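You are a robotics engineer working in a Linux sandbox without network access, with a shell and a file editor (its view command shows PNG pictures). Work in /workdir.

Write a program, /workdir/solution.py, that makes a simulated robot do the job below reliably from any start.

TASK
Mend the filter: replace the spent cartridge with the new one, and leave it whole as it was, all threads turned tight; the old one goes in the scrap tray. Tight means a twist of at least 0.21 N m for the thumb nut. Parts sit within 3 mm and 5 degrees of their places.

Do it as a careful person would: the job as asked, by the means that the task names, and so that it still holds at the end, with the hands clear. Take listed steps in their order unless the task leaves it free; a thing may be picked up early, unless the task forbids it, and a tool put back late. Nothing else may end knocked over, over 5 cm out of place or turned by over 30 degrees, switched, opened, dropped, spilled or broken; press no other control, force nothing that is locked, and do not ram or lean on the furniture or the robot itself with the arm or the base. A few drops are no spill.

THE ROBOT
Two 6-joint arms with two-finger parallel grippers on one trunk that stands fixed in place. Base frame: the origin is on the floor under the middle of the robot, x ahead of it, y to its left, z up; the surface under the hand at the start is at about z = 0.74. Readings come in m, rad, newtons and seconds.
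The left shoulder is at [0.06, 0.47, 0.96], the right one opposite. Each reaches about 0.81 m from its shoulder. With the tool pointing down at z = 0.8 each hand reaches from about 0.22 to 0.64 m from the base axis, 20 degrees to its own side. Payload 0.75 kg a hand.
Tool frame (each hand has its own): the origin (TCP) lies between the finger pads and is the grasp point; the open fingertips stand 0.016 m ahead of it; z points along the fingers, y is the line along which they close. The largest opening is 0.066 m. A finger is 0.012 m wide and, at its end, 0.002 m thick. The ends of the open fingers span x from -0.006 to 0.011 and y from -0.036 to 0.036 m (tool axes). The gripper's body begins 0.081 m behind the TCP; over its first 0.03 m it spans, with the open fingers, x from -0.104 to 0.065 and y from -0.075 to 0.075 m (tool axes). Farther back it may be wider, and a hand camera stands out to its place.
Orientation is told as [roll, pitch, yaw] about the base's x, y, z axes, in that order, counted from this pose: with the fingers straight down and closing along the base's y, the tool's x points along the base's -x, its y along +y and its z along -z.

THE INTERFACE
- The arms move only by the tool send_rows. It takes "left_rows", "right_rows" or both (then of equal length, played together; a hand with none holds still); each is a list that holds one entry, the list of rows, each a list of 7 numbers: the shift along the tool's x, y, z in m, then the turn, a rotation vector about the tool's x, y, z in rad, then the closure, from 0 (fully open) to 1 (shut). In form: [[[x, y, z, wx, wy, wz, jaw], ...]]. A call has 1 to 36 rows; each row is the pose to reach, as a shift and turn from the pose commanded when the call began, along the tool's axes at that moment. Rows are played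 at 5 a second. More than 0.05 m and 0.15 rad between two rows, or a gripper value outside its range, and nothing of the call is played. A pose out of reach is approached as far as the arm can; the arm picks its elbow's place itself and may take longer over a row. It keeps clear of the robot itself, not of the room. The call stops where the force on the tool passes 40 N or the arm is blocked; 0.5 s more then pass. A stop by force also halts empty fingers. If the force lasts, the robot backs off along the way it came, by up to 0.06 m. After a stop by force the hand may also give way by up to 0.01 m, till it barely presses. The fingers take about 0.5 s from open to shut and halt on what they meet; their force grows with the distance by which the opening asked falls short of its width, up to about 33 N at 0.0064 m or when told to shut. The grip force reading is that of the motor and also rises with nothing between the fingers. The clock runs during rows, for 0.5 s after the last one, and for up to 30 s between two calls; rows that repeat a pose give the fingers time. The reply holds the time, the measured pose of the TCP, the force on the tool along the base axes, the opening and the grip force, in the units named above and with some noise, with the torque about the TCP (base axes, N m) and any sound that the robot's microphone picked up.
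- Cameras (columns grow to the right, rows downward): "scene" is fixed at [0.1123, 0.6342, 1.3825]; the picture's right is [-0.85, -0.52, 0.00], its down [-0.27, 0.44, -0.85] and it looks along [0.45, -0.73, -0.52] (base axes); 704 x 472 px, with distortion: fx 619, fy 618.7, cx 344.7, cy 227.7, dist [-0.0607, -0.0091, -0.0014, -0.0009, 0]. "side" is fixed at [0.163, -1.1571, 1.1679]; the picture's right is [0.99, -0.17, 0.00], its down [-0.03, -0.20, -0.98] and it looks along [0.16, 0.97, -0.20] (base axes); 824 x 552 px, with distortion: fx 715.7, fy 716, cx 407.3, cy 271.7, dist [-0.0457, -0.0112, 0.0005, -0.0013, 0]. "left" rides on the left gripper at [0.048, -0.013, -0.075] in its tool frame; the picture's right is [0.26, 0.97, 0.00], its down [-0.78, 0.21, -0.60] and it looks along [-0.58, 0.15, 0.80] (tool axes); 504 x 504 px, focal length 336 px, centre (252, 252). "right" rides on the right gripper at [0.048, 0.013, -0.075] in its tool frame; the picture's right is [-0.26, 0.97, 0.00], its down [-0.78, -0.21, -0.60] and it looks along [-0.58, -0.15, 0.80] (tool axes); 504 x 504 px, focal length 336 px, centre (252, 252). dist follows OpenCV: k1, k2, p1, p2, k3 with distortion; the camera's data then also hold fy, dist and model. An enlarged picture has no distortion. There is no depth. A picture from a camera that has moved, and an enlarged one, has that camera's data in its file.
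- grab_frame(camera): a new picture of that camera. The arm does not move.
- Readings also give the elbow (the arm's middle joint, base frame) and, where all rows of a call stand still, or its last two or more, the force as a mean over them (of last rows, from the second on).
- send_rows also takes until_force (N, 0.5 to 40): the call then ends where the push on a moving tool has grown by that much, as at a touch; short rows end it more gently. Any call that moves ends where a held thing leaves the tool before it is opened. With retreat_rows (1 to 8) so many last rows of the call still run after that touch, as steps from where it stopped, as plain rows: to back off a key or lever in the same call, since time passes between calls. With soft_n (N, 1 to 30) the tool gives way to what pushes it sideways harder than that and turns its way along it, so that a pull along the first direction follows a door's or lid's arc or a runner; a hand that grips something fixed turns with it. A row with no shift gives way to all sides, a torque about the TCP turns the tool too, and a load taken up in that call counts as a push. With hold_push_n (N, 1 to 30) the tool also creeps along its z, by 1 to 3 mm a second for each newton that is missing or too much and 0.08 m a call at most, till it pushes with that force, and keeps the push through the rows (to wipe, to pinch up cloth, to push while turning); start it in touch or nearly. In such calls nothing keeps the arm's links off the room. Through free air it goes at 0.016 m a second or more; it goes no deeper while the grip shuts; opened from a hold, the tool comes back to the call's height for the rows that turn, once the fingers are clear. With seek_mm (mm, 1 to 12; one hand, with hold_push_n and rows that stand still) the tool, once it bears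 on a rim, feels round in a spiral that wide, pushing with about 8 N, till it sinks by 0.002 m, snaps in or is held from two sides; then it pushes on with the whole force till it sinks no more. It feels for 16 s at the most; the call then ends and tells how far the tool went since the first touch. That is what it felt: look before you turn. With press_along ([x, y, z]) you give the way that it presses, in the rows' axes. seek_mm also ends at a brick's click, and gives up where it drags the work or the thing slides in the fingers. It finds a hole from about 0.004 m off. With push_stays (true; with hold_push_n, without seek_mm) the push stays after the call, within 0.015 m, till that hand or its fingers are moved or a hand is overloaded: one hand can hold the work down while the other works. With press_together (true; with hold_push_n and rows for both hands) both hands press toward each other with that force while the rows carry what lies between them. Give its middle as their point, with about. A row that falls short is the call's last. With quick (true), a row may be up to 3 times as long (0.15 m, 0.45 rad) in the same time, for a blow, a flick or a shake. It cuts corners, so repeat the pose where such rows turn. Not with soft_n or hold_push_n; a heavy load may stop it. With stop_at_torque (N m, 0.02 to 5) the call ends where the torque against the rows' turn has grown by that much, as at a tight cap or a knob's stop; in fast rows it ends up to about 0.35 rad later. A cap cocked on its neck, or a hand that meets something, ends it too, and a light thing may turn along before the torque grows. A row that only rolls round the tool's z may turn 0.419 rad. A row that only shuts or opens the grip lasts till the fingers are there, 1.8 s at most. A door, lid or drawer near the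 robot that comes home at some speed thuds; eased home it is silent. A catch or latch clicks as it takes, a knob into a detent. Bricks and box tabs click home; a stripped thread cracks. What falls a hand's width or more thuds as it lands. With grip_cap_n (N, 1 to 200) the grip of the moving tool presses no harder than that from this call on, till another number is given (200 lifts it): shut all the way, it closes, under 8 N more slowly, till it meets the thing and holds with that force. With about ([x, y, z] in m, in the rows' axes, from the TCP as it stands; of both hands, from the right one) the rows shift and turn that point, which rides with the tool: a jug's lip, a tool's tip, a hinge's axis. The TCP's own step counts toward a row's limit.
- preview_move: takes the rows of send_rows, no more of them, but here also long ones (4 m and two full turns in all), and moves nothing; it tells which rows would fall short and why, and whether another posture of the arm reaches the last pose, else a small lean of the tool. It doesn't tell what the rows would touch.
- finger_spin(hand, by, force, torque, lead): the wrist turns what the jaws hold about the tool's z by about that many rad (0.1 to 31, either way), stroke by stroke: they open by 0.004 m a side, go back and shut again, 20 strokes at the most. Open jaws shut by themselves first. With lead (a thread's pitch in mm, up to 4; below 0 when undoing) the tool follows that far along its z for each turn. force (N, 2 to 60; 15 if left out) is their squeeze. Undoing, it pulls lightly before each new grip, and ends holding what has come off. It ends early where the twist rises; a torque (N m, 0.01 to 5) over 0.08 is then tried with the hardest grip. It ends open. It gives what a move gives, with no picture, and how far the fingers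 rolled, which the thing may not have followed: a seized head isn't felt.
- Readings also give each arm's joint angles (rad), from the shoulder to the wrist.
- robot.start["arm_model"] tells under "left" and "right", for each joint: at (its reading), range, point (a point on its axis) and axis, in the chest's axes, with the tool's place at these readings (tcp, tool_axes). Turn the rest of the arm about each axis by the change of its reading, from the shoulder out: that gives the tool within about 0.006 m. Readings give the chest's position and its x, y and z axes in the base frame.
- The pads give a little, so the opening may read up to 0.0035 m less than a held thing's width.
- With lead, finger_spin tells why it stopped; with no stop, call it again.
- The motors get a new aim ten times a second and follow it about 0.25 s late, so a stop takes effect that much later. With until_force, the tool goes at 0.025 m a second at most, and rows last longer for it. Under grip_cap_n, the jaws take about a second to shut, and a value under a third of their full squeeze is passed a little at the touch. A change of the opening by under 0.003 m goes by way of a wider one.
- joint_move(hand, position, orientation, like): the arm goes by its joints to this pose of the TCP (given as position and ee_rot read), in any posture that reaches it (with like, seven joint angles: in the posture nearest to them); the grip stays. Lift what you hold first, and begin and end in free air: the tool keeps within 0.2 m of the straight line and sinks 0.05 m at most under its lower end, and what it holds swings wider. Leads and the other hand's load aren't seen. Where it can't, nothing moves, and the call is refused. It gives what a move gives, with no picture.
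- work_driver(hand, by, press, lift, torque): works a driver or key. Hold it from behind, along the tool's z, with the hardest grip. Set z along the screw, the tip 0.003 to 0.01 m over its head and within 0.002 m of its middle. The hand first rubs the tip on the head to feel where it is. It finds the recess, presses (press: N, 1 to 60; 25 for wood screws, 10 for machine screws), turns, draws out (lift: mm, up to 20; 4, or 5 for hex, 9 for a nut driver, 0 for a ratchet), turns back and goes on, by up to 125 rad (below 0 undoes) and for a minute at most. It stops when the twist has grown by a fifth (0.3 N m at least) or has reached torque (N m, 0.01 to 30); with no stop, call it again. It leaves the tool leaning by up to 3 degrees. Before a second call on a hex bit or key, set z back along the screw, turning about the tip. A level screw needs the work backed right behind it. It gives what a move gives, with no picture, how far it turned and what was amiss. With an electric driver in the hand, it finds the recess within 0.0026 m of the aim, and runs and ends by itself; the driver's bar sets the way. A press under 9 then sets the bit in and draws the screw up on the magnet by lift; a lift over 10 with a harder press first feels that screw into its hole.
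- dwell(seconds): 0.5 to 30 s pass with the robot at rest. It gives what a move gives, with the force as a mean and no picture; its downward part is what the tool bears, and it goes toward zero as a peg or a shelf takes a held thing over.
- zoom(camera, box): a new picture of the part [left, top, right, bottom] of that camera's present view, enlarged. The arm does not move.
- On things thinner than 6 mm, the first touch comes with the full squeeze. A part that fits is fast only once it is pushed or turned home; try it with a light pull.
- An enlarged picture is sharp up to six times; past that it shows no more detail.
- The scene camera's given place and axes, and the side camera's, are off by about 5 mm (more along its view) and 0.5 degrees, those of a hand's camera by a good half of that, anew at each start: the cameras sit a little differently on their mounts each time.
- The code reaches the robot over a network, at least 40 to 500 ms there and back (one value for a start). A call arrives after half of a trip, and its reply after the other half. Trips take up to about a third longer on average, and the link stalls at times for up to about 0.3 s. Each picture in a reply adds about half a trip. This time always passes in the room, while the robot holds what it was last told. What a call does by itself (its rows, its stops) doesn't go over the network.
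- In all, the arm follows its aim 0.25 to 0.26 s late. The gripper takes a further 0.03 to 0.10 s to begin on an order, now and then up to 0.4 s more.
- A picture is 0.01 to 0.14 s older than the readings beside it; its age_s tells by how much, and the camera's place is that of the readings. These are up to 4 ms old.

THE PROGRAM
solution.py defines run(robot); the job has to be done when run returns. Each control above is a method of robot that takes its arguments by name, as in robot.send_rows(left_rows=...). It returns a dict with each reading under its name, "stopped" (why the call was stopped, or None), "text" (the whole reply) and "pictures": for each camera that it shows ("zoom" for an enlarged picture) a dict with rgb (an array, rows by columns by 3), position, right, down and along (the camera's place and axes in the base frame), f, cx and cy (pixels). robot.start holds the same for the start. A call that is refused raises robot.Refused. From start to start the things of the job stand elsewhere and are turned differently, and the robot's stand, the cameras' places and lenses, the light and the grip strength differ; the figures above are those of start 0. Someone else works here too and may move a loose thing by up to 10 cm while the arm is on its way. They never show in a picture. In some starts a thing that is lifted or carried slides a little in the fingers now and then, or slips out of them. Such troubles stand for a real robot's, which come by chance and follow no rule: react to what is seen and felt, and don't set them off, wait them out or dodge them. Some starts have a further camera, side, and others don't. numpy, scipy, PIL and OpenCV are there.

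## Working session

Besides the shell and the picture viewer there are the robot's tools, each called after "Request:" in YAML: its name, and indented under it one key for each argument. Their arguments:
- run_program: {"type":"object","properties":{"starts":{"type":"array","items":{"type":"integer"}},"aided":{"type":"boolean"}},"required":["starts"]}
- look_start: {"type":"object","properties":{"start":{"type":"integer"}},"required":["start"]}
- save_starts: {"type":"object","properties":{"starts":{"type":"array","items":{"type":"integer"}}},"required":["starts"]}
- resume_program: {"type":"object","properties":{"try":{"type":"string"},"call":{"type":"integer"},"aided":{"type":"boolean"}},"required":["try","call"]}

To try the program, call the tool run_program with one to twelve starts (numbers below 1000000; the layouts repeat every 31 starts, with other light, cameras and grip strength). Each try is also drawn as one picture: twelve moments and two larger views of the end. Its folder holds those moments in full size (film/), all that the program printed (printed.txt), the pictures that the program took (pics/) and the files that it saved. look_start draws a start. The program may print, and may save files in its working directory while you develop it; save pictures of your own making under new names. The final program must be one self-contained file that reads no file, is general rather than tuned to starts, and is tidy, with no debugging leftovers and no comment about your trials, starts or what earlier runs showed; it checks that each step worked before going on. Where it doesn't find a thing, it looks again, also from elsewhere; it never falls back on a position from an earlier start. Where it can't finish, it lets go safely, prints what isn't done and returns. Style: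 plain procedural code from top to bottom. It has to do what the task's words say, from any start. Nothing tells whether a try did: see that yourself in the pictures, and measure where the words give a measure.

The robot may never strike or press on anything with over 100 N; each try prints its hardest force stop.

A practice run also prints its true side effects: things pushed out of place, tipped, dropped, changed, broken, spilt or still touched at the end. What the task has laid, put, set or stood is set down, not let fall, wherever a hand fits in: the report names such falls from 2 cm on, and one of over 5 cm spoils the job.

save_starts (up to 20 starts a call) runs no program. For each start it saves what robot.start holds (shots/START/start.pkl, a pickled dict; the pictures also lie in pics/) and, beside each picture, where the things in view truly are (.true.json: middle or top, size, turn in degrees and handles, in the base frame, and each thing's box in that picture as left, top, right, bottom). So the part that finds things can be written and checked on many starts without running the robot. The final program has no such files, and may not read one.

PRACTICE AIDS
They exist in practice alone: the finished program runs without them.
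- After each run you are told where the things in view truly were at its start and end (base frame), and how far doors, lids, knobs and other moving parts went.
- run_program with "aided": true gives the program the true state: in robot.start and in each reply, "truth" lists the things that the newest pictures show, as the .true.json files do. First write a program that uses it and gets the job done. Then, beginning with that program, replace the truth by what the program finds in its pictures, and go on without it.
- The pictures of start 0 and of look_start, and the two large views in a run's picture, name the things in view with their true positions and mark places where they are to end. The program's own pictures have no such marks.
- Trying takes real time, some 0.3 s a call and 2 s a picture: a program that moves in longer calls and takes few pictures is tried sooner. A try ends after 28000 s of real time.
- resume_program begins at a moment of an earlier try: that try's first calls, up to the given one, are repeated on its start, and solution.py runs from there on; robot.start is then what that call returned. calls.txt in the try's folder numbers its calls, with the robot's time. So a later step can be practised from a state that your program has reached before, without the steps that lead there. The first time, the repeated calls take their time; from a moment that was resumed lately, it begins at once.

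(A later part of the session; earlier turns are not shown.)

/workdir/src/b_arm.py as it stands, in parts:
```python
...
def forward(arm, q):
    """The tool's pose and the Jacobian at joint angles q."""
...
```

```bash
cd /workdir && cat src/c_see.py src/d_shapes.py src/z_dbg.py expc.py exp4.py exp5.py
```

```text
# ---------------------------------------------------------------- outlines in pictures

# What falls across an edge, from the inside of a thing to its outside, as weights on R, G, B.
CHANNELS = {'blue': (-1, 0, 1), 'plate': (1.3, -2.2, 0.9), 'dark': (-0.33, -0.33, -0.33),
            'light': (0.33, 0.33, 0.33), 'white': (0.6, -0.6, 1), 'any': (0, 0, 0)}


def project(picture, points):
    """Pixels of points given in the camera's frame."""
    depth = np.maximum(points[..., 2], 1e-3)
    x, y = points[..., 0] / depth, points[..., 1] / depth
    if picture.get('dist') is not None:
        k1, k2, p1, p2, k3 = picture['dist']
        s = np.minimum(x * x + y * y, 1.0)
        g = 1 + s * (k1 + s * (k2 + s * k3))
        x, y = (x * g + 2 * p1 * x * y + p2 * (s + 2 * x * x),
                y * g + p1 * (s + 2 * y * y) + 2 * p2 * x * y)
    return np.stack([picture['f'] * x + picture['cx'] - 0.5,
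                     picture.get('fy', picture['f']) * y + picture['cy'] - 0.5], -1)


def camera_pose(picture):
    return pose(picture['position'],
                nearest_rotation([picture['right'], picture['down'], picture['along']]))


def prepare(picture):
    """Adds the smoothed image, scaled to a standard brightness, and the camera's pose."""
    image = cv2.GaussianBlur(picture['rgb'].astype(np.float32), (0, 0), 0.8)
    image *= 190 / max(np.percentile(image[::4, ::4, 1], 85), 60)
    return dict(picture, image=image, pose=camera_pose(picture),
                masked=np.zeros(image.shape[:2], np.uint8))


def outline(edges, eye, spacing):
    """Points of a thing's edges as seen from eye: place, tangent, way out, channel, edge number."""
    parts = []
    for number, (kind, channel, *size) in enumerate(edges):
        if kind == 'line':
            a, b, out = map(np.array, size[:3])
            count = max(3, int(np.linalg.norm(b - a) / spacing))
            points = a + np.outer((np.arange(count) + 0.5) / count, b - a)
            if (eye - a) @ out > 0:
                points = points - UP * size[3]
            along = np.tile((b - a) / np.linalg.norm(b - a), (count, 1))
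            out = np.tile(out, (count, 1))
        elif kind == 'sides':
            radius, low, high = size
            if np.hypot(*eye[:2]) < 1.3 * radius:
                continue
            count = max(3, int((high - low) / spacing))
            half = np.arccos(radius / np.hypot(*eye[:2]))
            angle = np.repeat(np.arctan2(eye[1], eye[0]) + np.array([-half, half]), count)
            out = np.c_[np.cos(angle), np.sin(angle), 0 * angle]
            heights = low + (high - low) * (np.arange(count) + 0.5) / count
            points = radius * out + np.outer(np.tile(heights, 2), UP)
            along = np.tile(UP, (2 * count, 1))
        else:
            radius, height = size
            angle = np.linspace(0, 2 * np.pi, max(16, int(2 * np.pi * radius / spacing)), False)
            out = np.c_[np.cos(angle), np.sin(angle), 0 * angle]
            if kind != 'ring':
                out = out[(out @ eye > radius) == (kind == 'near')]
            points, along = radius * out + UP * height, np.cross(UP, out)
        parts.append((points, along, out, np.tile(CHANNELS[channel], (len(points), 1)),
                      np.full(len(points), number)))
    return [np.concatenate(column) for column in zip(*parts)]


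def hidden(points, eye, solids):
    """Which points lie behind one of the upright cylinders (radius, low, high)."""
    ray = eye - points
    a = (ray[:, :2] ** 2).sum(1) + 1e-12
    b = (points[:, :2] * ray[:, :2]).sum(1)
    rise = np.where(np.abs(ray[:, 2]) < 1e-9, 1e-9, ray[:, 2])
    result = np.zeros(len(points), bool)
    for radius, low, high in solids:
        root = np.sqrt(np.maximum(b * b - a * ((points[:, :2] ** 2).sum(1) - radius ** 2), 0))
        ends = np.sort([(low - points[:, 2]) / rise, (high - points[:, 2]) / rise], axis=0)
        enter = np.maximum(np.maximum((-b - root) / a, ends[0]), 0)
        leave = np.minimum(np.minimum((-b + root) / a, ends[1]), 1)
        result |= (leave - enter) * np.linalg.norm(ray, axis=1) > 0.002
    return result


def visible_edges(picture, T, shape, covers, spacing):
    """The edge points in sight of a thing at T: place, pixel, normal in the picture, channel."""
    seen = inverse(picture['pose']) @ T
    eye = inverse(seen)[:3, 3]
    points, along, out, channel, number = outline(shape['edges'], eye, spacing)
    good = (apply(seen, points)[:, 2] > 0.02) & ~hidden(points, eye, shape['solids'])
    for other, solids in covers:
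        into = inverse(other) @ T
        good &= ~hidden(apply(into, points), apply(into, eye), solids)
    pixel = project(picture, apply(seen, points))
    along = project(picture, apply(seen, points + 1e-4 * along)) - pixel
    out = project(picture, apply(seen, points + 1e-4 * out)) - pixel
    normal = np.c_[along[:, 1], -along[:, 0]] / (np.linalg.norm(along, axis=1)[:, None] + 1e-12)
    normal[(normal * out).sum(1) < 0] *= -1
    good &= (pixel > 3).all(1) & (pixel < np.array(picture['masked'].shape[::-1]) - 4).all(1)
    good[good] = picture['masked'][pixel[good, 1].astype(int), pixel[good, 0].astype(int)] == 0
    return points[good], pixel[good], normal[good], channel[good], number[good]


def sample(image, pixels):
    return cv2.remap(image, pixels[..., 0].astype(np.float32), pixels[..., 1].astype(np.float32),
                     cv2.INTER_LINEAR, borderMode=cv2.BORDER_REPLICATE)


def contrast(drop, channel):
    """How well the colour drops (points, places, 3) agree with each point's channel."""
    strength = np.einsum('npc,nc->np', drop, channel)
    free = ~channel.any(1)
    strength[free] = np.linalg.norm(drop[free], axis=2) / 1.7
    return np.maximum(strength, 0)


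def profiles(picture, pixel, normal, channel, reach):
    """Edge strength at every half pixel up to reach on both sides of each point."""
    places = np.arange(-reach - 1, reach + 1.01, 0.5)
    colour = sample(picture['image'], pixel[:, None] + normal[:, None] * places[None, :, None])
    return contrast(colour[:, :-4] - colour[:, 4:], channel)


def nearest_peaks(strength, reach, width):
    """For each profile the offset of its most likely edge, and how clear that edge is."""
    places = np.arange(strength.shape[1]) * 0.5 - reach
    peak = np.zeros(strength.shape, bool)
    middle = strength[:, 1:-1]
    peak[:, 1:-1] = (middle >= strength[:, :-2]) & (middle > strength[:, 2:]) & (middle > 4)
    score = peak * strength / (strength + 25) * np.exp(-0.5 * (places / width) ** 2)
    rows, k = np.arange(len(strength)), np.clip(score.argmax(1), 1, strength.shape[1] - 2)
    a, b, c = strength[rows, k - 1], strength[rows, k], strength[rows, k + 1]
    fine = np.clip(0.5 * (a - c) / np.minimum(a - 2 * b + c, -1e-6), -1, 1)
    return places[k] + 0.5 * fine, peak[rows, k] * b / (b + 10)


def edge_motion(picture, T, points, normal):
    """How far each edge point moves along its normal for each nudge of the thing."""
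    seen = inverse(picture['pose']) @ T
    pixel = project(picture, apply(seen, points))
    return np.stack([((project(picture, apply(seen @ nudge(e), points)) - pixel) * normal).sum(1)
                     for e in 1e-5 * np.eye(6)], 1) / 1e-5


def search(picture, T, shape, covers, spread, rng):
    """A rough pose near T, by drawing ever narrower clouds of poses and scoring their edges."""
    points, pixel, normal, channel, _ = visible_edges(picture, T, shape, covers, shape['spacing'] * 2)
    if len(points) < 8:
        return T
    motion = edge_motion(picture, T, points, normal) @ spread
    wander = np.median(np.linalg.norm(motion, axis=1))
    reach = int(np.clip(4 * wander, 8, 90))
    strength = profiles(picture, pixel, normal, channel, reach)
    strength = (strength / (strength + 20)).astype(np.float32)
    mean, cloud = np.zeros(6), np.eye(6)
    for level in range(7):
        blur = max(0.8, 0.3 * wander * 0.65 ** level)
        soft = cv2.GaussianBlur(strength, (int(blur * 8) | 1, 1), 2 * blur) * np.sqrt(blur)
        draws = rng.multivariate_normal(mean, cloud, 1200)
        draws[0] = mean
        column = np.clip(((draws @ motion.T + reach) * 2 + 0.5).astype(int), 0, soft.shape[1] - 1)
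        score = soft[np.arange(len(soft)), column].sum(1) - 0.3 * (draws ** 2).sum(1)
        best = draws[np.argsort(-score)[:30]]
        mean, cloud = best[:10].mean(0), 1.3 * np.cov(best.T) + 1e-5 * np.eye(6)
    return T @ nudge(spread @ mean)


def refine(picture, T, shape, covers, prior, spread):
    """Draws the outline onto the nearest edges. Returns the pose, its match and its points."""
    stiffness = np.linalg.inv(spread @ spread.T)
    for width in (3, 2, 1.5, 1, 1, 1):
        points, pixel, normal, channel, _ = visible_edges(picture, T, shape, covers, shape['spacing'])
        if len(points) < 15:
            return T, 0.0, 0
        reach = int(3 * width) + 1
        off, weight = nearest_peaks(profiles(picture, pixel, normal, channel, reach), reach, 1.5 * width)
        weight = weight / (1 + (off / (1.3 * width)) ** 2) ** 2
        J = edge_motion(picture, T, points, normal)
        T = T @ nudge(np.linalg.solve(J.T @ (J * weight[:, None]) / 2 + stiffness,
                                      J.T @ (weight * off) / 2 - stiffness @ between(prior, T)))
    return T, weight.mean(), len(points)


def fit(picture, prior, shape, spread, covers=(), tries=3):
    """The pose of a thing expected at prior, with its match (0 to 1) and number of edge points.

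    spread is the square root of the prior's covariance, in the thing's own axes.
    """
    rng = np.random.default_rng(0)
    stiffness = np.linalg.inv(spread @ spread.T)
    results = [refine(picture, prior, shape, covers, prior, spread)]
    for _ in range(tries):
        rough = search(picture, prior, shape, covers, spread, rng)
        rough = search(picture, rough, shape, covers, 0.3 * spread, rng)
        results.append(refine(picture, rough, shape, covers, prior, spread))
    merit = [match * count - 0.5 * between(prior, T) @ stiffness @ between(prior, T)
             for T, match, count in results]
    best = results[int(np.argmax(merit))]
    picture.setdefault('marks', []).append(visible_edges(picture, best[0], shape, covers, shape['spacing'] * 1.5)[1])  #D
    return best


# ---------------------------------------------------------------- the things

PLATE_EDGES = ([('line', 'plate', (s * 0.052, -0.091, 0.0034), (s * 0.052, 0.091, 0.0034), (s, 0, 0), 0.0034) for s in (-1, 1)]
               + [('line', 'plate', (-0.052, s * 0.091, 0.0034), (0.052, s * 0.091, 0.0034), (0, s, 0), 0.0034) for s in (-1, 1)])
SHAPES = {
    'base': {'edges': PLATE_EDGES + [('near', 'blue', 0.037, 0.004), ('sides', 'blue', 0.037, 0.006, 0.036), ('far', 'blue', 0.037, 0.038)],
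             'solids': [(0.037, 0.004, 0.038)], 'spacing': 0.0025},
    'bell': {'edges': [('near', 'blue', 0.029, 0.096), ('sides', 'blue', 0.029, 0.096, 0.102), ('far', 'blue', 0.029, 0.102)],
             'solids': [(0.029, 0.0, 0.102)], 'spacing': 0.002},
    'nut': {'edges': [('far', 'dark', 0.0161, 0.021), ('sides', 'dark', 0.0161, 0.007, 0.021), ('near', 'dark', 0.0161, 0.007)],
            'solids': [(0.0161, 0.007, 0.021), (0.008, 0.0, 0.007)], 'spacing': 0.0015},
}
SEAT = {'base': 0.0, 'spent': 0.030, 'new': 0.030, 'bell': 0.030, 'nut': 0.134}

# One finger of the open hand in the tool's frame: outer edge, tip, inner edge.
FINGER = np.array([[12.36, 43.71, -4.0], [8.2, 35.32, 16.03], [7.07, 33.12, 16.3],
                   [-1.49, 32.98, 16.1], [-9.66, 35.21, -7.0]]) * 1e-3


def finger_shape():
    edges = []
    for side in (1, -1):
        p = FINGER * [1, side, 1]
        edges += [('line', 'dark', p[0], p[1], (1, 0, 0), 0), ('line', 'dark', p[2], p[3], (0, -side, 1), 0),
                  ('line', 'dark', p[3], p[4], (-1, -side, 0), 0)]
    return {'edges': edges, 'solids': [], 'spacing': 0.0006}


def assembled(names):
    """The base with the named parts on their seats, as one shape."""
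    shape = {'edges': list(SHAPES['base']['edges']), 'solids': list(SHAPES['base']['solids']), 'spacing': 0.0025}
    for name in names:
        z = SEAT[name]
        shape['edges'] += [(kind, channel, radius, *(h + z for h in heights)) for kind, channel, radius, *heights in SHAPES[name]['edges']]
        shape['solids'] += [(radius, low + z, high + z) for radius, low, high in SHAPES[name]['solids']]
    return shape


FIRST_DOUBT = np.array([0.012, 0.012, 0.012, 0.03, 0.03, 0.045, 0.006, 0.006, 0.003])
LATER_DOUBT = np.array([0.003, 0.003, 0.003, 0.008, 0.008, 0.008, 0.002, 0.002, 0.002])


def calibrate_mount(S, hand):
    """Finds from the open fingers how the camera really sits on the hand."""
    arm = S[hand]
    picture = prepare(S['robot'].grab_frame(camera=hand)['pictures'][hand])
    T, match, count = fit(picture, arm['read'], finger_shape(), np.diag([0.003] * 3 + [0.002] * 3), tries=4)
    arm['mount'] = inverse(T) @ arm['read']
    print('mount', hand, mm(between(arm['read'], T)), round(match, 2)); show(S, picture, 'mount')  #D
    return match


def photo(S, hand, target=None, size=None):
    """A picture from a hand with the camera's corrected pose; enlarged round target if given."""
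    arm = S[hand]
    if target is None:
        picture = prepare(S['robot'].grab_frame(camera=hand)['pictures'][hand])
    else:
        lens = S['robot'].start['pictures'][hand]
        seen = apply(inverse(true_pose(arm) @ arm['mount'] @ arm['camera']), target)
        width = lens['rgb'].shape[0]
        half = np.clip(lens['f'] * size / seen[2], width / 12, width / 2)
        u, v = np.clip(project(lens, seen), half, width - half)
        box = [int(u - half), int(v - half), int(u + half), int(v + half)]
        picture = prepare(S['robot'].zoom(camera=hand, box=box)['pictures']['zoom'])
    picture['on_arm'] = inverse(forward(arm, arm['q'])[0]) @ picture['pose']
    picture['pose'] = true_pose(arm) @ arm['mount'] @ picture['on_arm']
    seen = inverse(arm['mount'] @ arm['camera'])
    for side in (1, -1):
        corners = np.array([[9, 35, 17], [8, 32, 17], [-3, 32, 17], [-26, 38, -50], [-26, 80, -50], [24, 62, -45]]) * 1e-3
        corners = (corners + [0, (arm['width'] - OPENING) / 2, 0]) * [1, side, 1]
        hull = cv2.convexHull(np.clip(project(picture, apply(seen, corners)), -3e4, 3e4).astype(np.int32))
        cv2.fillConvexPoly(picture['masked'], hull, 1)
        cv2.polylines(picture['masked'], [hull], True, 1, 5)
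    return picture


def locate_hand(S, hand, picture, shape, covers=(), doubt=LATER_DOUBT):
    """Corrects the arm's error from where the filter shows in its picture. Returns the match."""
    arm, base = S[hand], S['at']['base']
    camera = arm['mount'] @ picture['on_arm']

    def apparent(error):
        return picture['pose'] @ inverse(true_pose(arm, error=error) @ camera) @ base

    A = np.stack([between(base, apparent(arm['error'] + e)) / 1e-5 for e in 1e-5 * np.eye(9)], 1) * doubt
    T, match, count = fit(picture, base, shape, np.linalg.cholesky(A @ A.T), covers, tries=5 if doubt is FIRST_DOUBT else 2)
    before = true_pose(arm)  #D
    if match > 0.3 and count > 60:
        for _ in range(3):
            arm['error'] = arm['error'] + doubt * (np.linalg.pinv(A) @ between(apparent(arm['error']), T))
        picture['pose'] = true_pose(arm) @ camera
    print('  hand', hand, 'fix', mm(miss(true_pose(arm), before)), 'match %.2f' % match, count)  #D
    return match if count > 60 else 0.0


LOG = []  #D
def show(S, picture, name):  #D
    im = picture['rgb'][:, :, ::-1].copy()  #D
    im = cv2.resize(im, None, fx=1.5, fy=1.5, interpolation=cv2.INTER_CUBIC)  #D
    for k, uv in enumerate(picture.get('marks', [])):  #D
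        for u, v in uv: cv2.circle(im, (int(((u + .5) * 1.5 - .5) * 16), int(((v + .5) * 1.5 - .5) * 16)), 14, [(0, 255, 255), (255, 0, 255), (0, 0, 255)][k % 3], -1, cv2.LINE_AA, 4)  #D
    S['n'] = S.get('n', 0) + 1  #D
    cv2.putText(im, '%d %s' % (S['n'], name), (5, 20), 0, 0.7, (0, 0, 255), 2)  #D
    cv2.imwrite('d%03d.jpg' % S['n'], im)  #D
    LOG.append(dict(kind='pic', n=S['n'], name=name, pic={k: v for k, v in picture.items() if k not in ('image', 'marks')}, things={k: v.copy() for k, v in S['at'].items()}))  #D
def truth(S, name):  #D
    for t in S['reply'].get('truth', []):  #D
        if t['name'] == name: return t['centre'], 'yaw', t['yaw'], 'tilt', t['tilt']  #D
def mm(x): return np.round(np.array(x) * 1000, 1).tolist()  #D
def begin(robot):
    S={'robot':robot,'at':{}}
    for h in HANDS: S[h]=make_arm(robot.start,h)
    note(S,robot.start)
    for h in HANDS:
        arm=S[h]; arm['camera']=inverse(arm['read'])@camera_pose(robot.start['pictures'][h])
        T=tool_pose(arm,np.array([0.27,0.25 if h=='left' else -0.25,1.03]),0.05)
        arm['park']=T
        note(S,robot.joint_move(hand=h,position=T[:3,3].tolist(),orientation=Rotation.from_matrix(T[:3,:3]@DOWN).as_euler('xyz').tolist()))
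        arm['command']=T; arm['aim']=backward(arm,T,arm['q'])
    th={t['name']:t for t in robot.start['truth']}
    S['at']['base']=pose(np.r_[th['filter bell']['centre'][:2],TABLE])
    return S
def view(S,h,back,z,tilt):
    arm=S[h]; F=S['at']['base'][:3,3]; a=heading(arm,F)
    return tool_pose(arm,np.r_[F[0]-back*np.cos(a),F[1]-back*np.sin(a),z],tilt)
def begin(robot):
    S={'robot':robot,'at':{}}
    for h in HANDS: S[h]=make_arm(robot.start,h)
    note(S,robot.start)
    for h in HANDS:
        arm=S[h]; arm['camera']=inverse(arm['read'])@camera_pose(robot.start['pictures'][h])
        T=tool_pose(arm,np.array([0.27,0.25 if h=='left' else -0.25,1.03]),0.05)
        arm['park']=T
        note(S,robot.joint_move(hand=h,position=T[:3,3].tolist(),orientation=Rotation.from_matrix(T[:3,:3]@DOWN).as_euler('xyz').tolist()))
        arm['command']=T; arm['aim']=backward(arm,T,arm['q'])
    th={t['name']:t for t in robot.start['truth']}
    S['at']['base']=pose(np.r_[th['filter bell']['centre'][:2],TABLE])
    return S
def view(S,h,back,z,tilt):
    arm=S[h]; F=S['at']['base'][:3,3]; a=heading(arm,F)
    return tool_pose(arm,np.r_[F[0]-back*np.cos(a),F[1]-back*np.sin(a),z],tilt)
def job(robot):
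    S=begin(robot); F=S['at']['base'][:3,3]; whole=assembled(['bell','nut'])
    for h in ('right','left'):
        move(S,h,view(S,h,0.12,0.98,0.05)); calibrate_mount(S,h)
        p=photo(S,h); locate_hand(S,h,p,whole,doubt=FIRST_DOUBT); show(S,p,'first'); print(mm(S[h]['error']))
        if h=='right': move(S,h,S[h]['park'])
    h='left'; arm=S[h]
    tilt=least_tilt(arm,np.r_[F[:2],0.915],0.598); print('tilt',tilt)
    G=tool_pose(arm,np.r_[F[:2],0.894],tilt)
    for goal in (tool_pose(arm,np.r_[F[:2],0.925],least_tilt(arm,np.r_[F[:2],0.925],0.598)),G,G):
        print('settle',mm(settle(S,h,goal)))
        p=photo(S,h); locate_hand(S,h,p,whole); show(S,p,'nut')
    print('settle',mm(settle(S,h,G)),truth(S,'thumb nut'))
    print('width',set_jaw(S,h,1),mm(between(G,true_pose(arm))))
    p=photo(S,h); show(S,p,'grip')
    for k in range(6):
        r=note(S,robot.finger_spin(hand=h,by=-6.0,lead=-1.0,torque=0.6,force=25))
        print([l for l in r['text'].split('\n') if not l.startswith(('right_','chest','left_elbow'))]); print(mm(between(G,true_pose(arm))))
        p=photo(S,h); show(S,p,'spin'); r=note(S,robot.dwell(seconds=0.5)); print(truth(S,'thumb nut'))
        if arm['width']<0.034: break
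def run(robot):
    try: job(robot)
    finally: pickle.dump(LOG,open('log.pkl','wb'))
def job(robot):
    S=begin(robot); rng=np.random.default_rng(1)
    for h in HANDS:
        arm=S[h]; sg=1 if h=='left' else -1
        for p,tilt in [([0.42,0.03,0.94],0.03),([0.42,0.03,1.0],0.4),([0.36,0.16,0.9],0.0),([0.42,-0.08,0.98],0.8),([0.33,0.1,0.92],0.4)]:
            G=tool_pose(arm,np.array(p)*[1,sg,1],tilt); move(S,h,G)
            for k in range(9):
                move(S,h,G@nudge(rng.normal(size=6)*[1,1,1,3,3,3]*[0.008,0.003,0.001][k%3]),pace=0.01)
            note(S,robot.dwell(seconds=1.0)); LOG.append(dict(kind='dwell',hand=h,q=arm['q'],aim=arm['aim'],w=arm['wrench']))
        move(S,h,arm['park'])
    LOG.append({h:S[h] for h in HANDS})
def run(robot):
    try: job(robot)
    finally: pickle.dump(LOG,open('log.pkl','wb'))
```

```bash
cd /workdir && export OPENBLAS_NUM_THREADS=1 && cat > t7.py <<'E'
import pickle,numpy as np
np.set_printoptions(precision=2,suppress=True,linewidth=200)
exec(open('src/a_head.py').read());exec(open('src/b_arm.py').read())
rows=[]
for s in (8,3,12):
    L=pickle.load(open(f'runs/008_start{s}/log.pkl','rb')); arms=L[-1]
    for e in L[:-1]:
        if e['kind']!='move' or 'goal' not in e: continue
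        arm=arms[e['hand']]; T,J=forward(arm,e['q'])
        tau=J.T@e['w']
        rows.append(dict(s=s,h=e['hand'],q=e['q'],d=e['q']-e['aim'],err=e['q']-e['goal'],side=e['side'],step=e['goal']-e['start'],tau=tau,T=T,J=J,goal=e['goal']))
print(len(rows))
for r in rows[:52]:
    print(r['s'],r['h'][0],'q',r['q'],'step',np.round(r['step']*1e3),'err',np.round(r['err']*1e3,1),'mm',np.round(r['J'][:3]@r['err']*1e3,1))
pickle.dump(rows,open('fr.pkl','wb'))
E
python3 t7.py
```

```text
306
8 l q [0.89 0.85 0.65 0.   1.62 0.  ] step [   75.  1034. -1257.     0.   221.    -2.] err [ 1.5  6.1  1.  -0.1 -8.4  1.2] mm [ 0.2 -1.6 -3.8]
8 l q [ 0.88  0.85  0.64 -0.03  1.64 -0.02] step [ -2.   4. -12. -31.  30. -14.] err [-3.2  0.4  6.5  0.5 -5.7 -2.8] mm [ 1.3  1.1 -2.2]
8 l q [ 0.88  0.85  0.63  0.    1.63 -0.01] step [ -0.   1. -15.  34.  -8.   7.] err [-0.3 -1.   9.2 -0.7 -6.8  1.1] mm [ 0.1  0.4 -2.2]
8 l q [ 0.88  0.85  0.64  0.    1.62 -0.  ] step [ 4. -5. -2. -0.  6.  8.] err [ -1.3   2.1  10.1   0.2 -10.5  -0. ] mm [ 0.7  0.3 -4.3]
8 l q [ 0.89  0.99  0.38 -0.01  1.78 -0.02] step [   8.  117. -239.   -9.  150.  -20.] err [  2.2  18.1 -23.4  -0.2  10.7  -0.3] mm [-0.5 -1.3 -3.6]
8 l q [ 0.9   0.93  0.5  -0.    1.69  0.01] step [  3. -67. 117.   3. -84.  29.] err [ 0.9  8.3  0.6  1.  -7.1 -0.5] mm [ 0.1 -1.3 -5. ]
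8 l q [ 0.89  0.83  0.67  0.01  1.61 -0.  ] step [-12. -98. 170.   9. -75. -10.] err [ 0.3  3.7  7.1  0.9 -7.2  1. ] mm [-0.2 -0.3 -4.2]
8 l q [ 0.91  0.83  0.7  -0.    1.56  0.04] step [ 23.  -3.  -1.  -6. -30.  40.] err [  3.4   2.7  25.3  -3.2 -19.    1.4] mm [-1.7  0.  -9.2]
8 l q [ 0.89  0.85  0.62 -0.    1.63  0.01] step [-21.  12. -59.   3.  68. -31.] err [ -1.6   5.5 -14.9  -1.9   6.    0.6] mm [ 1.8 -0.1  1.3]
8 l q [ 0.88  0.85  0.65 -0.    1.62  0.  ] step [-4. -9. 24. -1. -9. -9.] err [-1.4  5.7  0.8  0.3 -3.4  1.6] mm [ 0.8  0.2 -3.5]
8 l q [ 0.88  0.48  1.14  0.    1.12 -0.01] step [   2. -368.  491.    2. -498.   -2.] err [-0.1  0.5  0.5  3.1 -2.2 -6.1] mm [-0.2 -0.6 -0.3]
8 l q [ 0.9   0.45  1.23 -0.01  1.03  0.02] step [ 18. -32.  91. -13. -87.  35.] err [-1.3 -1.2  2.2  0.7  1.  -4.7] mm [ 0.   0.9 -0.3]
8 l q [ 0.89  0.47  1.13 -0.01  1.13  0.01] step [-14.  28. -95.  -3.  97. -13.] err [-2.2 -3.9 -3.7  0.2  2.8  0.7] mm [0.9 0.7 3.4]
8 l q [ 0.88  0.48  1.14 -0.    1.13  0.  ] step [ -2.   7.   2.  13.  -2. -14.] err [ 1.7 -2.8  3.6 -3.3 -4.7  3.7] mm [-0.3 -0.3  0.6]
8 l q [0.86 0.49 1.12 0.03 1.12 0.01] step [-21.  26. -35.  34.   2.   0.] err [ 0.2 -7.8 11.9 -1.4 -4.8  3.4] mm [-1.   1.4  0.3]
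8 l q [0.89 0.47 1.17 0.   1.09 0.01] step [ 23. -19.  43. -30. -30.   6.] err [ 1.6 -6.9  8.3  2.7 -3.6 -2.3] mm [-1.9  0.1  1.1]
8 l q [ 0.88  0.47  1.15  0.    1.13 -0.01] step [ -5.   9. -23.  -3.  33. -13.] err [-2.6 -4.6  4.1 -0.   3.  -5. ] mm [0.2 2.1 0.8]
8 l q [ 0.88  0.47  1.15 -0.01  1.15  0.05] step [ 2. -0.  5. -6. 17. 62.] err [ 1.4 -0.1 -3.7 -3.5  2.5 -1.4] mm [ 0.1 -0.3  1.3]
8 l q [ 0.88  0.47  1.14  0.    1.12 -0.01] step [ -1.  -2.  -6.  13. -23. -64.] err [-0.5  1.3 -4.9  0.7  0.8 -0.8] mm [ 0.7 -0.6  1.1]
8 l q [0.89 0.48 1.14 0.   1.12 0.  ] step [ 0. 10.  4. -3. -7. 14.] err [ 2.4  2.   1.5  1.2  2.5 -1. ] mm [-1.7 -0.5 -1.9]
8 l q [ 0.8   0.33  1.65 -0.    1.15 -0.  ] step [ -84. -137.  502.   -3.   33.   -1.] err [ -0.1 -11.7   7.8  -4.2  -4.9  -1.4] mm [-0.   1.2  2.9]
8 l q [ 0.8   0.29  1.7   0.    1.14 -0.02] step [  1. -40.  53.   8.  -8. -20.] err [ 0.9 -0.7 -8.7 -0.6 -0.4  1.4] mm [ 1.8 -2.3  2.7]
8 l q [ 0.8   0.33  1.65  0.01  1.14 -0.01] step [ -3.  44. -46.   1.   7.  10.] err [-0.9 -5.  -0.1  0.8 -1.8  1.6] mm [ 0.6 -0.3  2.2]
8 l q [0.81 0.34 1.64 0.   1.16 0.01] step [  6.  10. -10.  -3.  23.  13.] err [ 2.3  1.1  0.2 -1.9 -5.1  2.9] mm [ 0.1 -1.1 -0.5]
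8 l q [ 0.79  0.36  1.59 -0.01  1.18 -0.02] step [-10.  19. -47. -13.  16. -21.] err [-1.9  1.4 -4.4 -1.2 -1.  -2. ] mm [ 1.8 -0.3  0.6]
8 l q [ 0.8   0.34  1.64 -0.01  1.15  0.01] step [  9. -17.  51.   6. -25.  29.] err [-0.3 -4.3 -1.9  1.  -3.5 -0.6] mm [ 1.  -1.2  2.4]
8 l q [ 0.8   0.35  1.64  0.01  1.15 -0.  ] step [ -1.   1.   4.  12.   7. -14.] err [-1.2  1.3 -3.7  0.4  0.4 -0.9] mm [ 1.1 -0.4  0.5]
8 l q [0.8  0.33 1.66 0.01 1.16 0.02] step [  4. -10.  15.   6.   4.  28.] err [ 0.2 -7.   0.4 -0.9  0.1 -2.5] mm [ 0.2 -0.1  2.9]
8 l q [ 0.81  0.33  1.66 -0.01  1.15 -0.  ] step [  5.   4.  -0. -19.  -7. -27.] err [ 0.3 -3.7  0.6  0.2 -4.2  0.3] mm [ 0.4 -0.7  1.4]
8 l q [0.8  0.35 1.63 0.   1.16 0.  ] step [ -9.  20. -22.   9.  16.   3.] err [-0.  -0.8 -2.7 -0.1  0.3  2.2] mm [ 0.6 -0.6  1.1]
8 l q [ 0.99  0.6   1.16 -0.01  0.58  0.  ] step [ 190.  256. -482.    0. -572.   -3.] err [  3.1  -0.1  11.9  -5.4 -11.1   3.9] mm [-1.7 -0.1 -3.6]
8 l q [ 0.98  0.66  1.03  0.03  0.7  -0.04] step [ -13.   56. -131.   40.  122.  -43.] err [-0.2  6.6 -0.6 -3.3 -3.4  4. ] mm [ 0.9 -0.3 -3.6]
8 l q [ 0.99  0.61  1.15  0.    0.59 -0.01] step [  10.  -59.  109.  -30. -101.   32.] err [ 0.6  3.2  9.1  2.3 -9.3 -2.2] mm [-0.8 -0.  -4.8]
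8 l q [ 0.99  0.61  1.15 -0.01  0.59  0.  ] step [ -1.  -4. -10. -10.  13.   5.] err [ -3.1   0.4  10.9  -3.5 -10.8   1.7] mm [ 1.7  1.9 -3.5]
8 l q [ 0.96  0.58  1.18  0.16  0.61 -0.13] step [ -26.  -25.   21.  165.   29. -124.] err [-1.5 -2.6 12.7  1.4 -3.9 -4.3] mm [-0.4  2.1 -3.3]
8 l q [ 0.99  0.59  1.16  0.    0.6  -0.01] step [  30.   12.  -28. -153.  -23.  111.] err [ 2.4 -3.6  4.  -0.7  3.8  2.2] mm [-2.   0.3  0.1]
8 l q [ 1.    0.6   1.15 -0.02  0.59  0.02] step [  6.  15.  -9. -21.  -3.  32.] err [ 1.1 -0.5  2.8  1.2  0.4 -2.8] mm [-1.   0.  -0.9]
8 l q [ 0.99  0.63  1.15  0.09  0.53 -0.09] step [ -11.   31.    2.  116.  -62. -112.] err [ 1.1 -0.3 -2.1 -6.7  2.1  7.2] mm [-0.  -0.1  0.8]
8 l q [ 0.98  0.6   1.16  0.04  0.59 -0.03] step [ -5. -41.   7. -54.  49.  54.] err [-1.8  6.5 -5.  -2.   7.2  2.4] mm [ 1.2  0.7 -3.1]
8 l q [ 1.    0.6   1.15 -0.01  0.59  0.01] step [ 10.   3.  -2. -42.  -3.  41.] err [ 3.2  1.8 -3.5 -4.9  4.5  1.5] mm [-1.3 -0.9 -0.2]
8 l q [ 0.95  0.18  1.86 -0.    0.7   0.01] step [ -56. -413.  715.   10.   96.  -11.] err [  5.8  -6.5 -10.   -1.5   7.6   5.9] mm [-0.8 -3.1  5.8]
8 l q [ 0.95  0.18  1.86 -0.01  0.69 -0.01] step [ -2.   4.   1.   1.  -3. -21.] err [ 1.7 -4.5 -0.3 -6.9  1.9  8.7] mm [0.  0.1 2. ]
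8 l q [ 0.94  0.17  1.87 -0.01  0.68  0.01] step [ -2.  -1.  15.  -3. -16.  12.] err [  0.7 -10.1  -0.6   0.9   0.3   1.5] mm [-0.1 -0.6  4.8]
8 l q [0.94 0.19 1.86 0.   0.69 0.01] step [ -3.  21. -10.  10.   9.  -1.] err [-0.9 -1.5  0.1  1.7  0.9 -0.5] mm [0.1 0.2 0.6]
8 l q [ 0.92  0.13  1.9   0.04  0.68 -0.01] step [-16. -44.  35.  36.  -6. -23.] err [ -1.9 -12.6   4.   -4.   -6.4   4.2] mm [1.2 0.6 4.8]
8 l q [ 0.95  0.19  1.86 -0.02  0.71  0.03] step [ 26.  63. -48. -62.  33.  47.] err [ 1.9 -5.9  4.8  3.1 -1.6 -4.2] mm [-1.6  0.1  1.1]
8 l q [ 0.94  0.19  1.87 -0.    0.68  0.  ] step [-13.  -0.   3.  27. -18. -34.] err [ 2.  -1.5  7.  -5.6 -8.5  8. ] mm [-0.5  0.4 -1. ]
8 l q [ 0.96  0.19  1.89 -0.04  0.64  0.05] step [ 22.   1.  25. -31. -42.  41.] err [ 1.5 -1.8  3.2 -7.7 -1.4  5.5] mm [-0.2  0.7 -0.1]
8 l q [0.94 0.16 1.88 0.01 0.67 0.01] step [-24. -16.  -9.  51.  29. -50.] err [ 1.6 -8.9 -1.4 -2.2 -1.5  5.1] mm [ 0.2 -1.1  4.7]
8 l q [ 0.95  0.19  1.86 -0.    0.69  0.01] step [  3.  26. -21. -10.  26.   2.] err [ 3.1 -4.7 -0.6  0.1  1.4  4.9] mm [-1.1 -0.9  2.2]
8 l q [ 0.81 -0.23  1.91 -0.    1.4  -0.  ] step [-139. -392.   36.    2.  707.  -13.] err [ -2.7 -21.3   6.7  -0.4  -3.   -4.1] mm [-1.1  2.5  4.4]
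8 r q [ 0.88  0.85  0.63 -0.    1.63 -0.  ] step [   78.  1044. -1264.    -2.   228.     1.] err [ -4.4   9.2 -18.1  -3.5   5.3  -2.3] mm [ 3.7 -0.6  0.3]
```

```bash
cd /workdir && export OPENBLAS_NUM_THREADS=1 && cat > t8.py <<'E'
import pickle,numpy as np
np.set_printoptions(precision=2,suppress=True,linewidth=200)
rows=pickle.load(open('fr.pkl','rb'))
d=np.array([r['d'] for r in rows])*1e3; side=np.array([r['side'] for r in rows]); step=np.array([r['step'] for r in rows]); q=np.array([r['q'] for r in rows]); tau=np.array([r['tau'] for r in rows])
grp=np.array([(r['s'],r['h']=='left') for r in rows]); keys=sorted(set(map(tuple,grp)))
G=np.stack([(grp==k).all(1) for k in keys],1).astype(float)
a=q[:,1]; b=q[:,1]+q[:,2]; c=b+q[:,4]
X0=np.c_[np.sin(a),np.cos(a),np.sin(b),np.cos(b),np.sin(c)]
for j in range(6):
    for name,X in [('const',np.ones((len(q),1))),('side',np.c_[np.ones(len(q)),side[:,j]]),('grav',np.c_[np.ones(len(q)),side[:,j],X0]),('grp',np.c_[G,side[:,j],X0]),('grp+step',np.c_[G,side[:,j],np.tanh(step[:,j]/0.02),X0])]:
        w=np.linalg.lstsq(X,d[:,j],rcond=None)[0]; print(j,name,'rms %.2f'%np.std(d[:,j]-X@w),w)
    X=np.c_[np.ones(len(q)),tau[:,j],X0]; w=np.linalg.lstsq(X,d[:,j],rcond=None)[0]; print(j,'tau rms %.2f'%np.std(d[:,j]-X@w),w)
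E
python3 t8.py
```

```text
0 const rms 1.79 [0.11]
0 side rms 1.71 [0.14 0.54]
0 grav rms 1.68 [  5.39   0.5    3.24   5.37 -11.6    1.34   0.13]
0 grp rms 1.64 [  5.9    5.08   5.03   5.62   5.23   5.11   0.51   3.23   5.35 -11.51   1.32   0.13]
0 grp+step rms 1.64 [  5.99   5.17   5.12   5.71   5.32   5.2    0.48   0.06   3.18   5.32 -11.56   1.34   0.12]
0 tau rms 1.73 [  8.88   0.92   3.86   6.6  -16.48   2.4    0.19]
1 const rms 5.56 [19.38]
1 side rms 5.55 [19.39  0.36]
1 grav rms 3.98 [ 15.98  -0.22  29.56  23.9  -31.67   5.16   3.08]
1 grp rms 3.90 [ 14.11  14.42  16.2   13.86  14.26  14.03  -0.19  29.26  23.15 -29.39   4.58   3.02]
1 grp+step rms 3.88 [ 16.07  16.42  18.12  15.76  16.23  15.92   0.73  -1.36  30.19  24.87 -33.22   5.54   3.06]
1 tau rms 3.98 [ 12.69  -0.44  29.5   24.24 -28.48   4.73   2.99]
2 const rms 8.02 [8.34]
2 side rms 7.93 [8.3  1.23]
2 grav rms 7.54 [-141.74    1.17   -5.73  -22.27  172.55  -40.63   -4.34]
2 grp rms 7.34 [-137.94 -137.61 -141.01 -135.42 -137.98 -136.34    1.34   -5.25  -20.72  167.    -39.     -4.17]
2 grp+step rms 7.31 [-145.1  -144.89 -148.22 -142.63 -145.21 -143.46    2.78   -1.94  -11.07  -30.45  185.43  -42.5    -4.33]
2 tau rms 7.55 [-145.53    1.48   -3.66  -19.33  172.79  -42.2    -4.9 ]
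3 const rms 2.86 [-0.53]
3 side rms 2.86 [-0.53  0.  ]
3 grav rms 2.86 [ 1.46 -0.01  1.35  1.58 -3.89  1.27  0.05]
3 grp rms 2.84 [ 0.87  0.88  1.33  0.59  1.47  1.48 -0.01  1.27  1.33 -3.29  1.09  0.04]
3 grp+step rms 2.79 [-3.6  -3.59 -3.16 -3.84 -3.02 -2.95  0.92 -1.57 -0.85 -1.92  5.02 -0.16  0.11]
3 tau rms 2.85 [ 0.95  1.6   1.04  1.13 -2.86  1.11  0.07]
4 const rms 5.35 [1.24]
4 side rms 5.21 [1.22 1.23]
4 grav rms 4.89 [ 84.88   1.32   1.53  14.04 -97.99  25.49   7.77]
4 grp rms 4.77 [ 83.1   81.7   83.67  80.85  82.53  80.68   1.4    1.04  12.5  -93.69  24.29   7.72]
4 grp+step rms 4.76 [ 81.5   80.12  82.1   79.25  80.94  79.11   1.04   0.5    1.29  12.58 -92.3   23.84   7.66]
4 tau rms 4.97 [ 87.77   1.98  -0.3    9.22 -95.8   23.82   7.11]
5 const rms 3.71 [0.2]
5 side rms 3.71 [0.21 0.12]
5 grav rms 3.67 [ 24.55   0.04   3.64   4.21 -30.3    5.12   1.34]
5 grp rms 3.60 [ 24.72  23.83  23.74  24.58  24.37  22.66   0.07   3.46   3.76 -29.26   4.84   1.32]
5 grp+step rms 3.51 [ 20.71  19.68  19.7   20.37  20.32  18.46   1.7   -2.52   2.67   1.83 -23.01   3.3    1.26]
5 tau rms 3.67 [ 24.72   1.54   3.7    4.3  -30.59   5.19   1.38]
```

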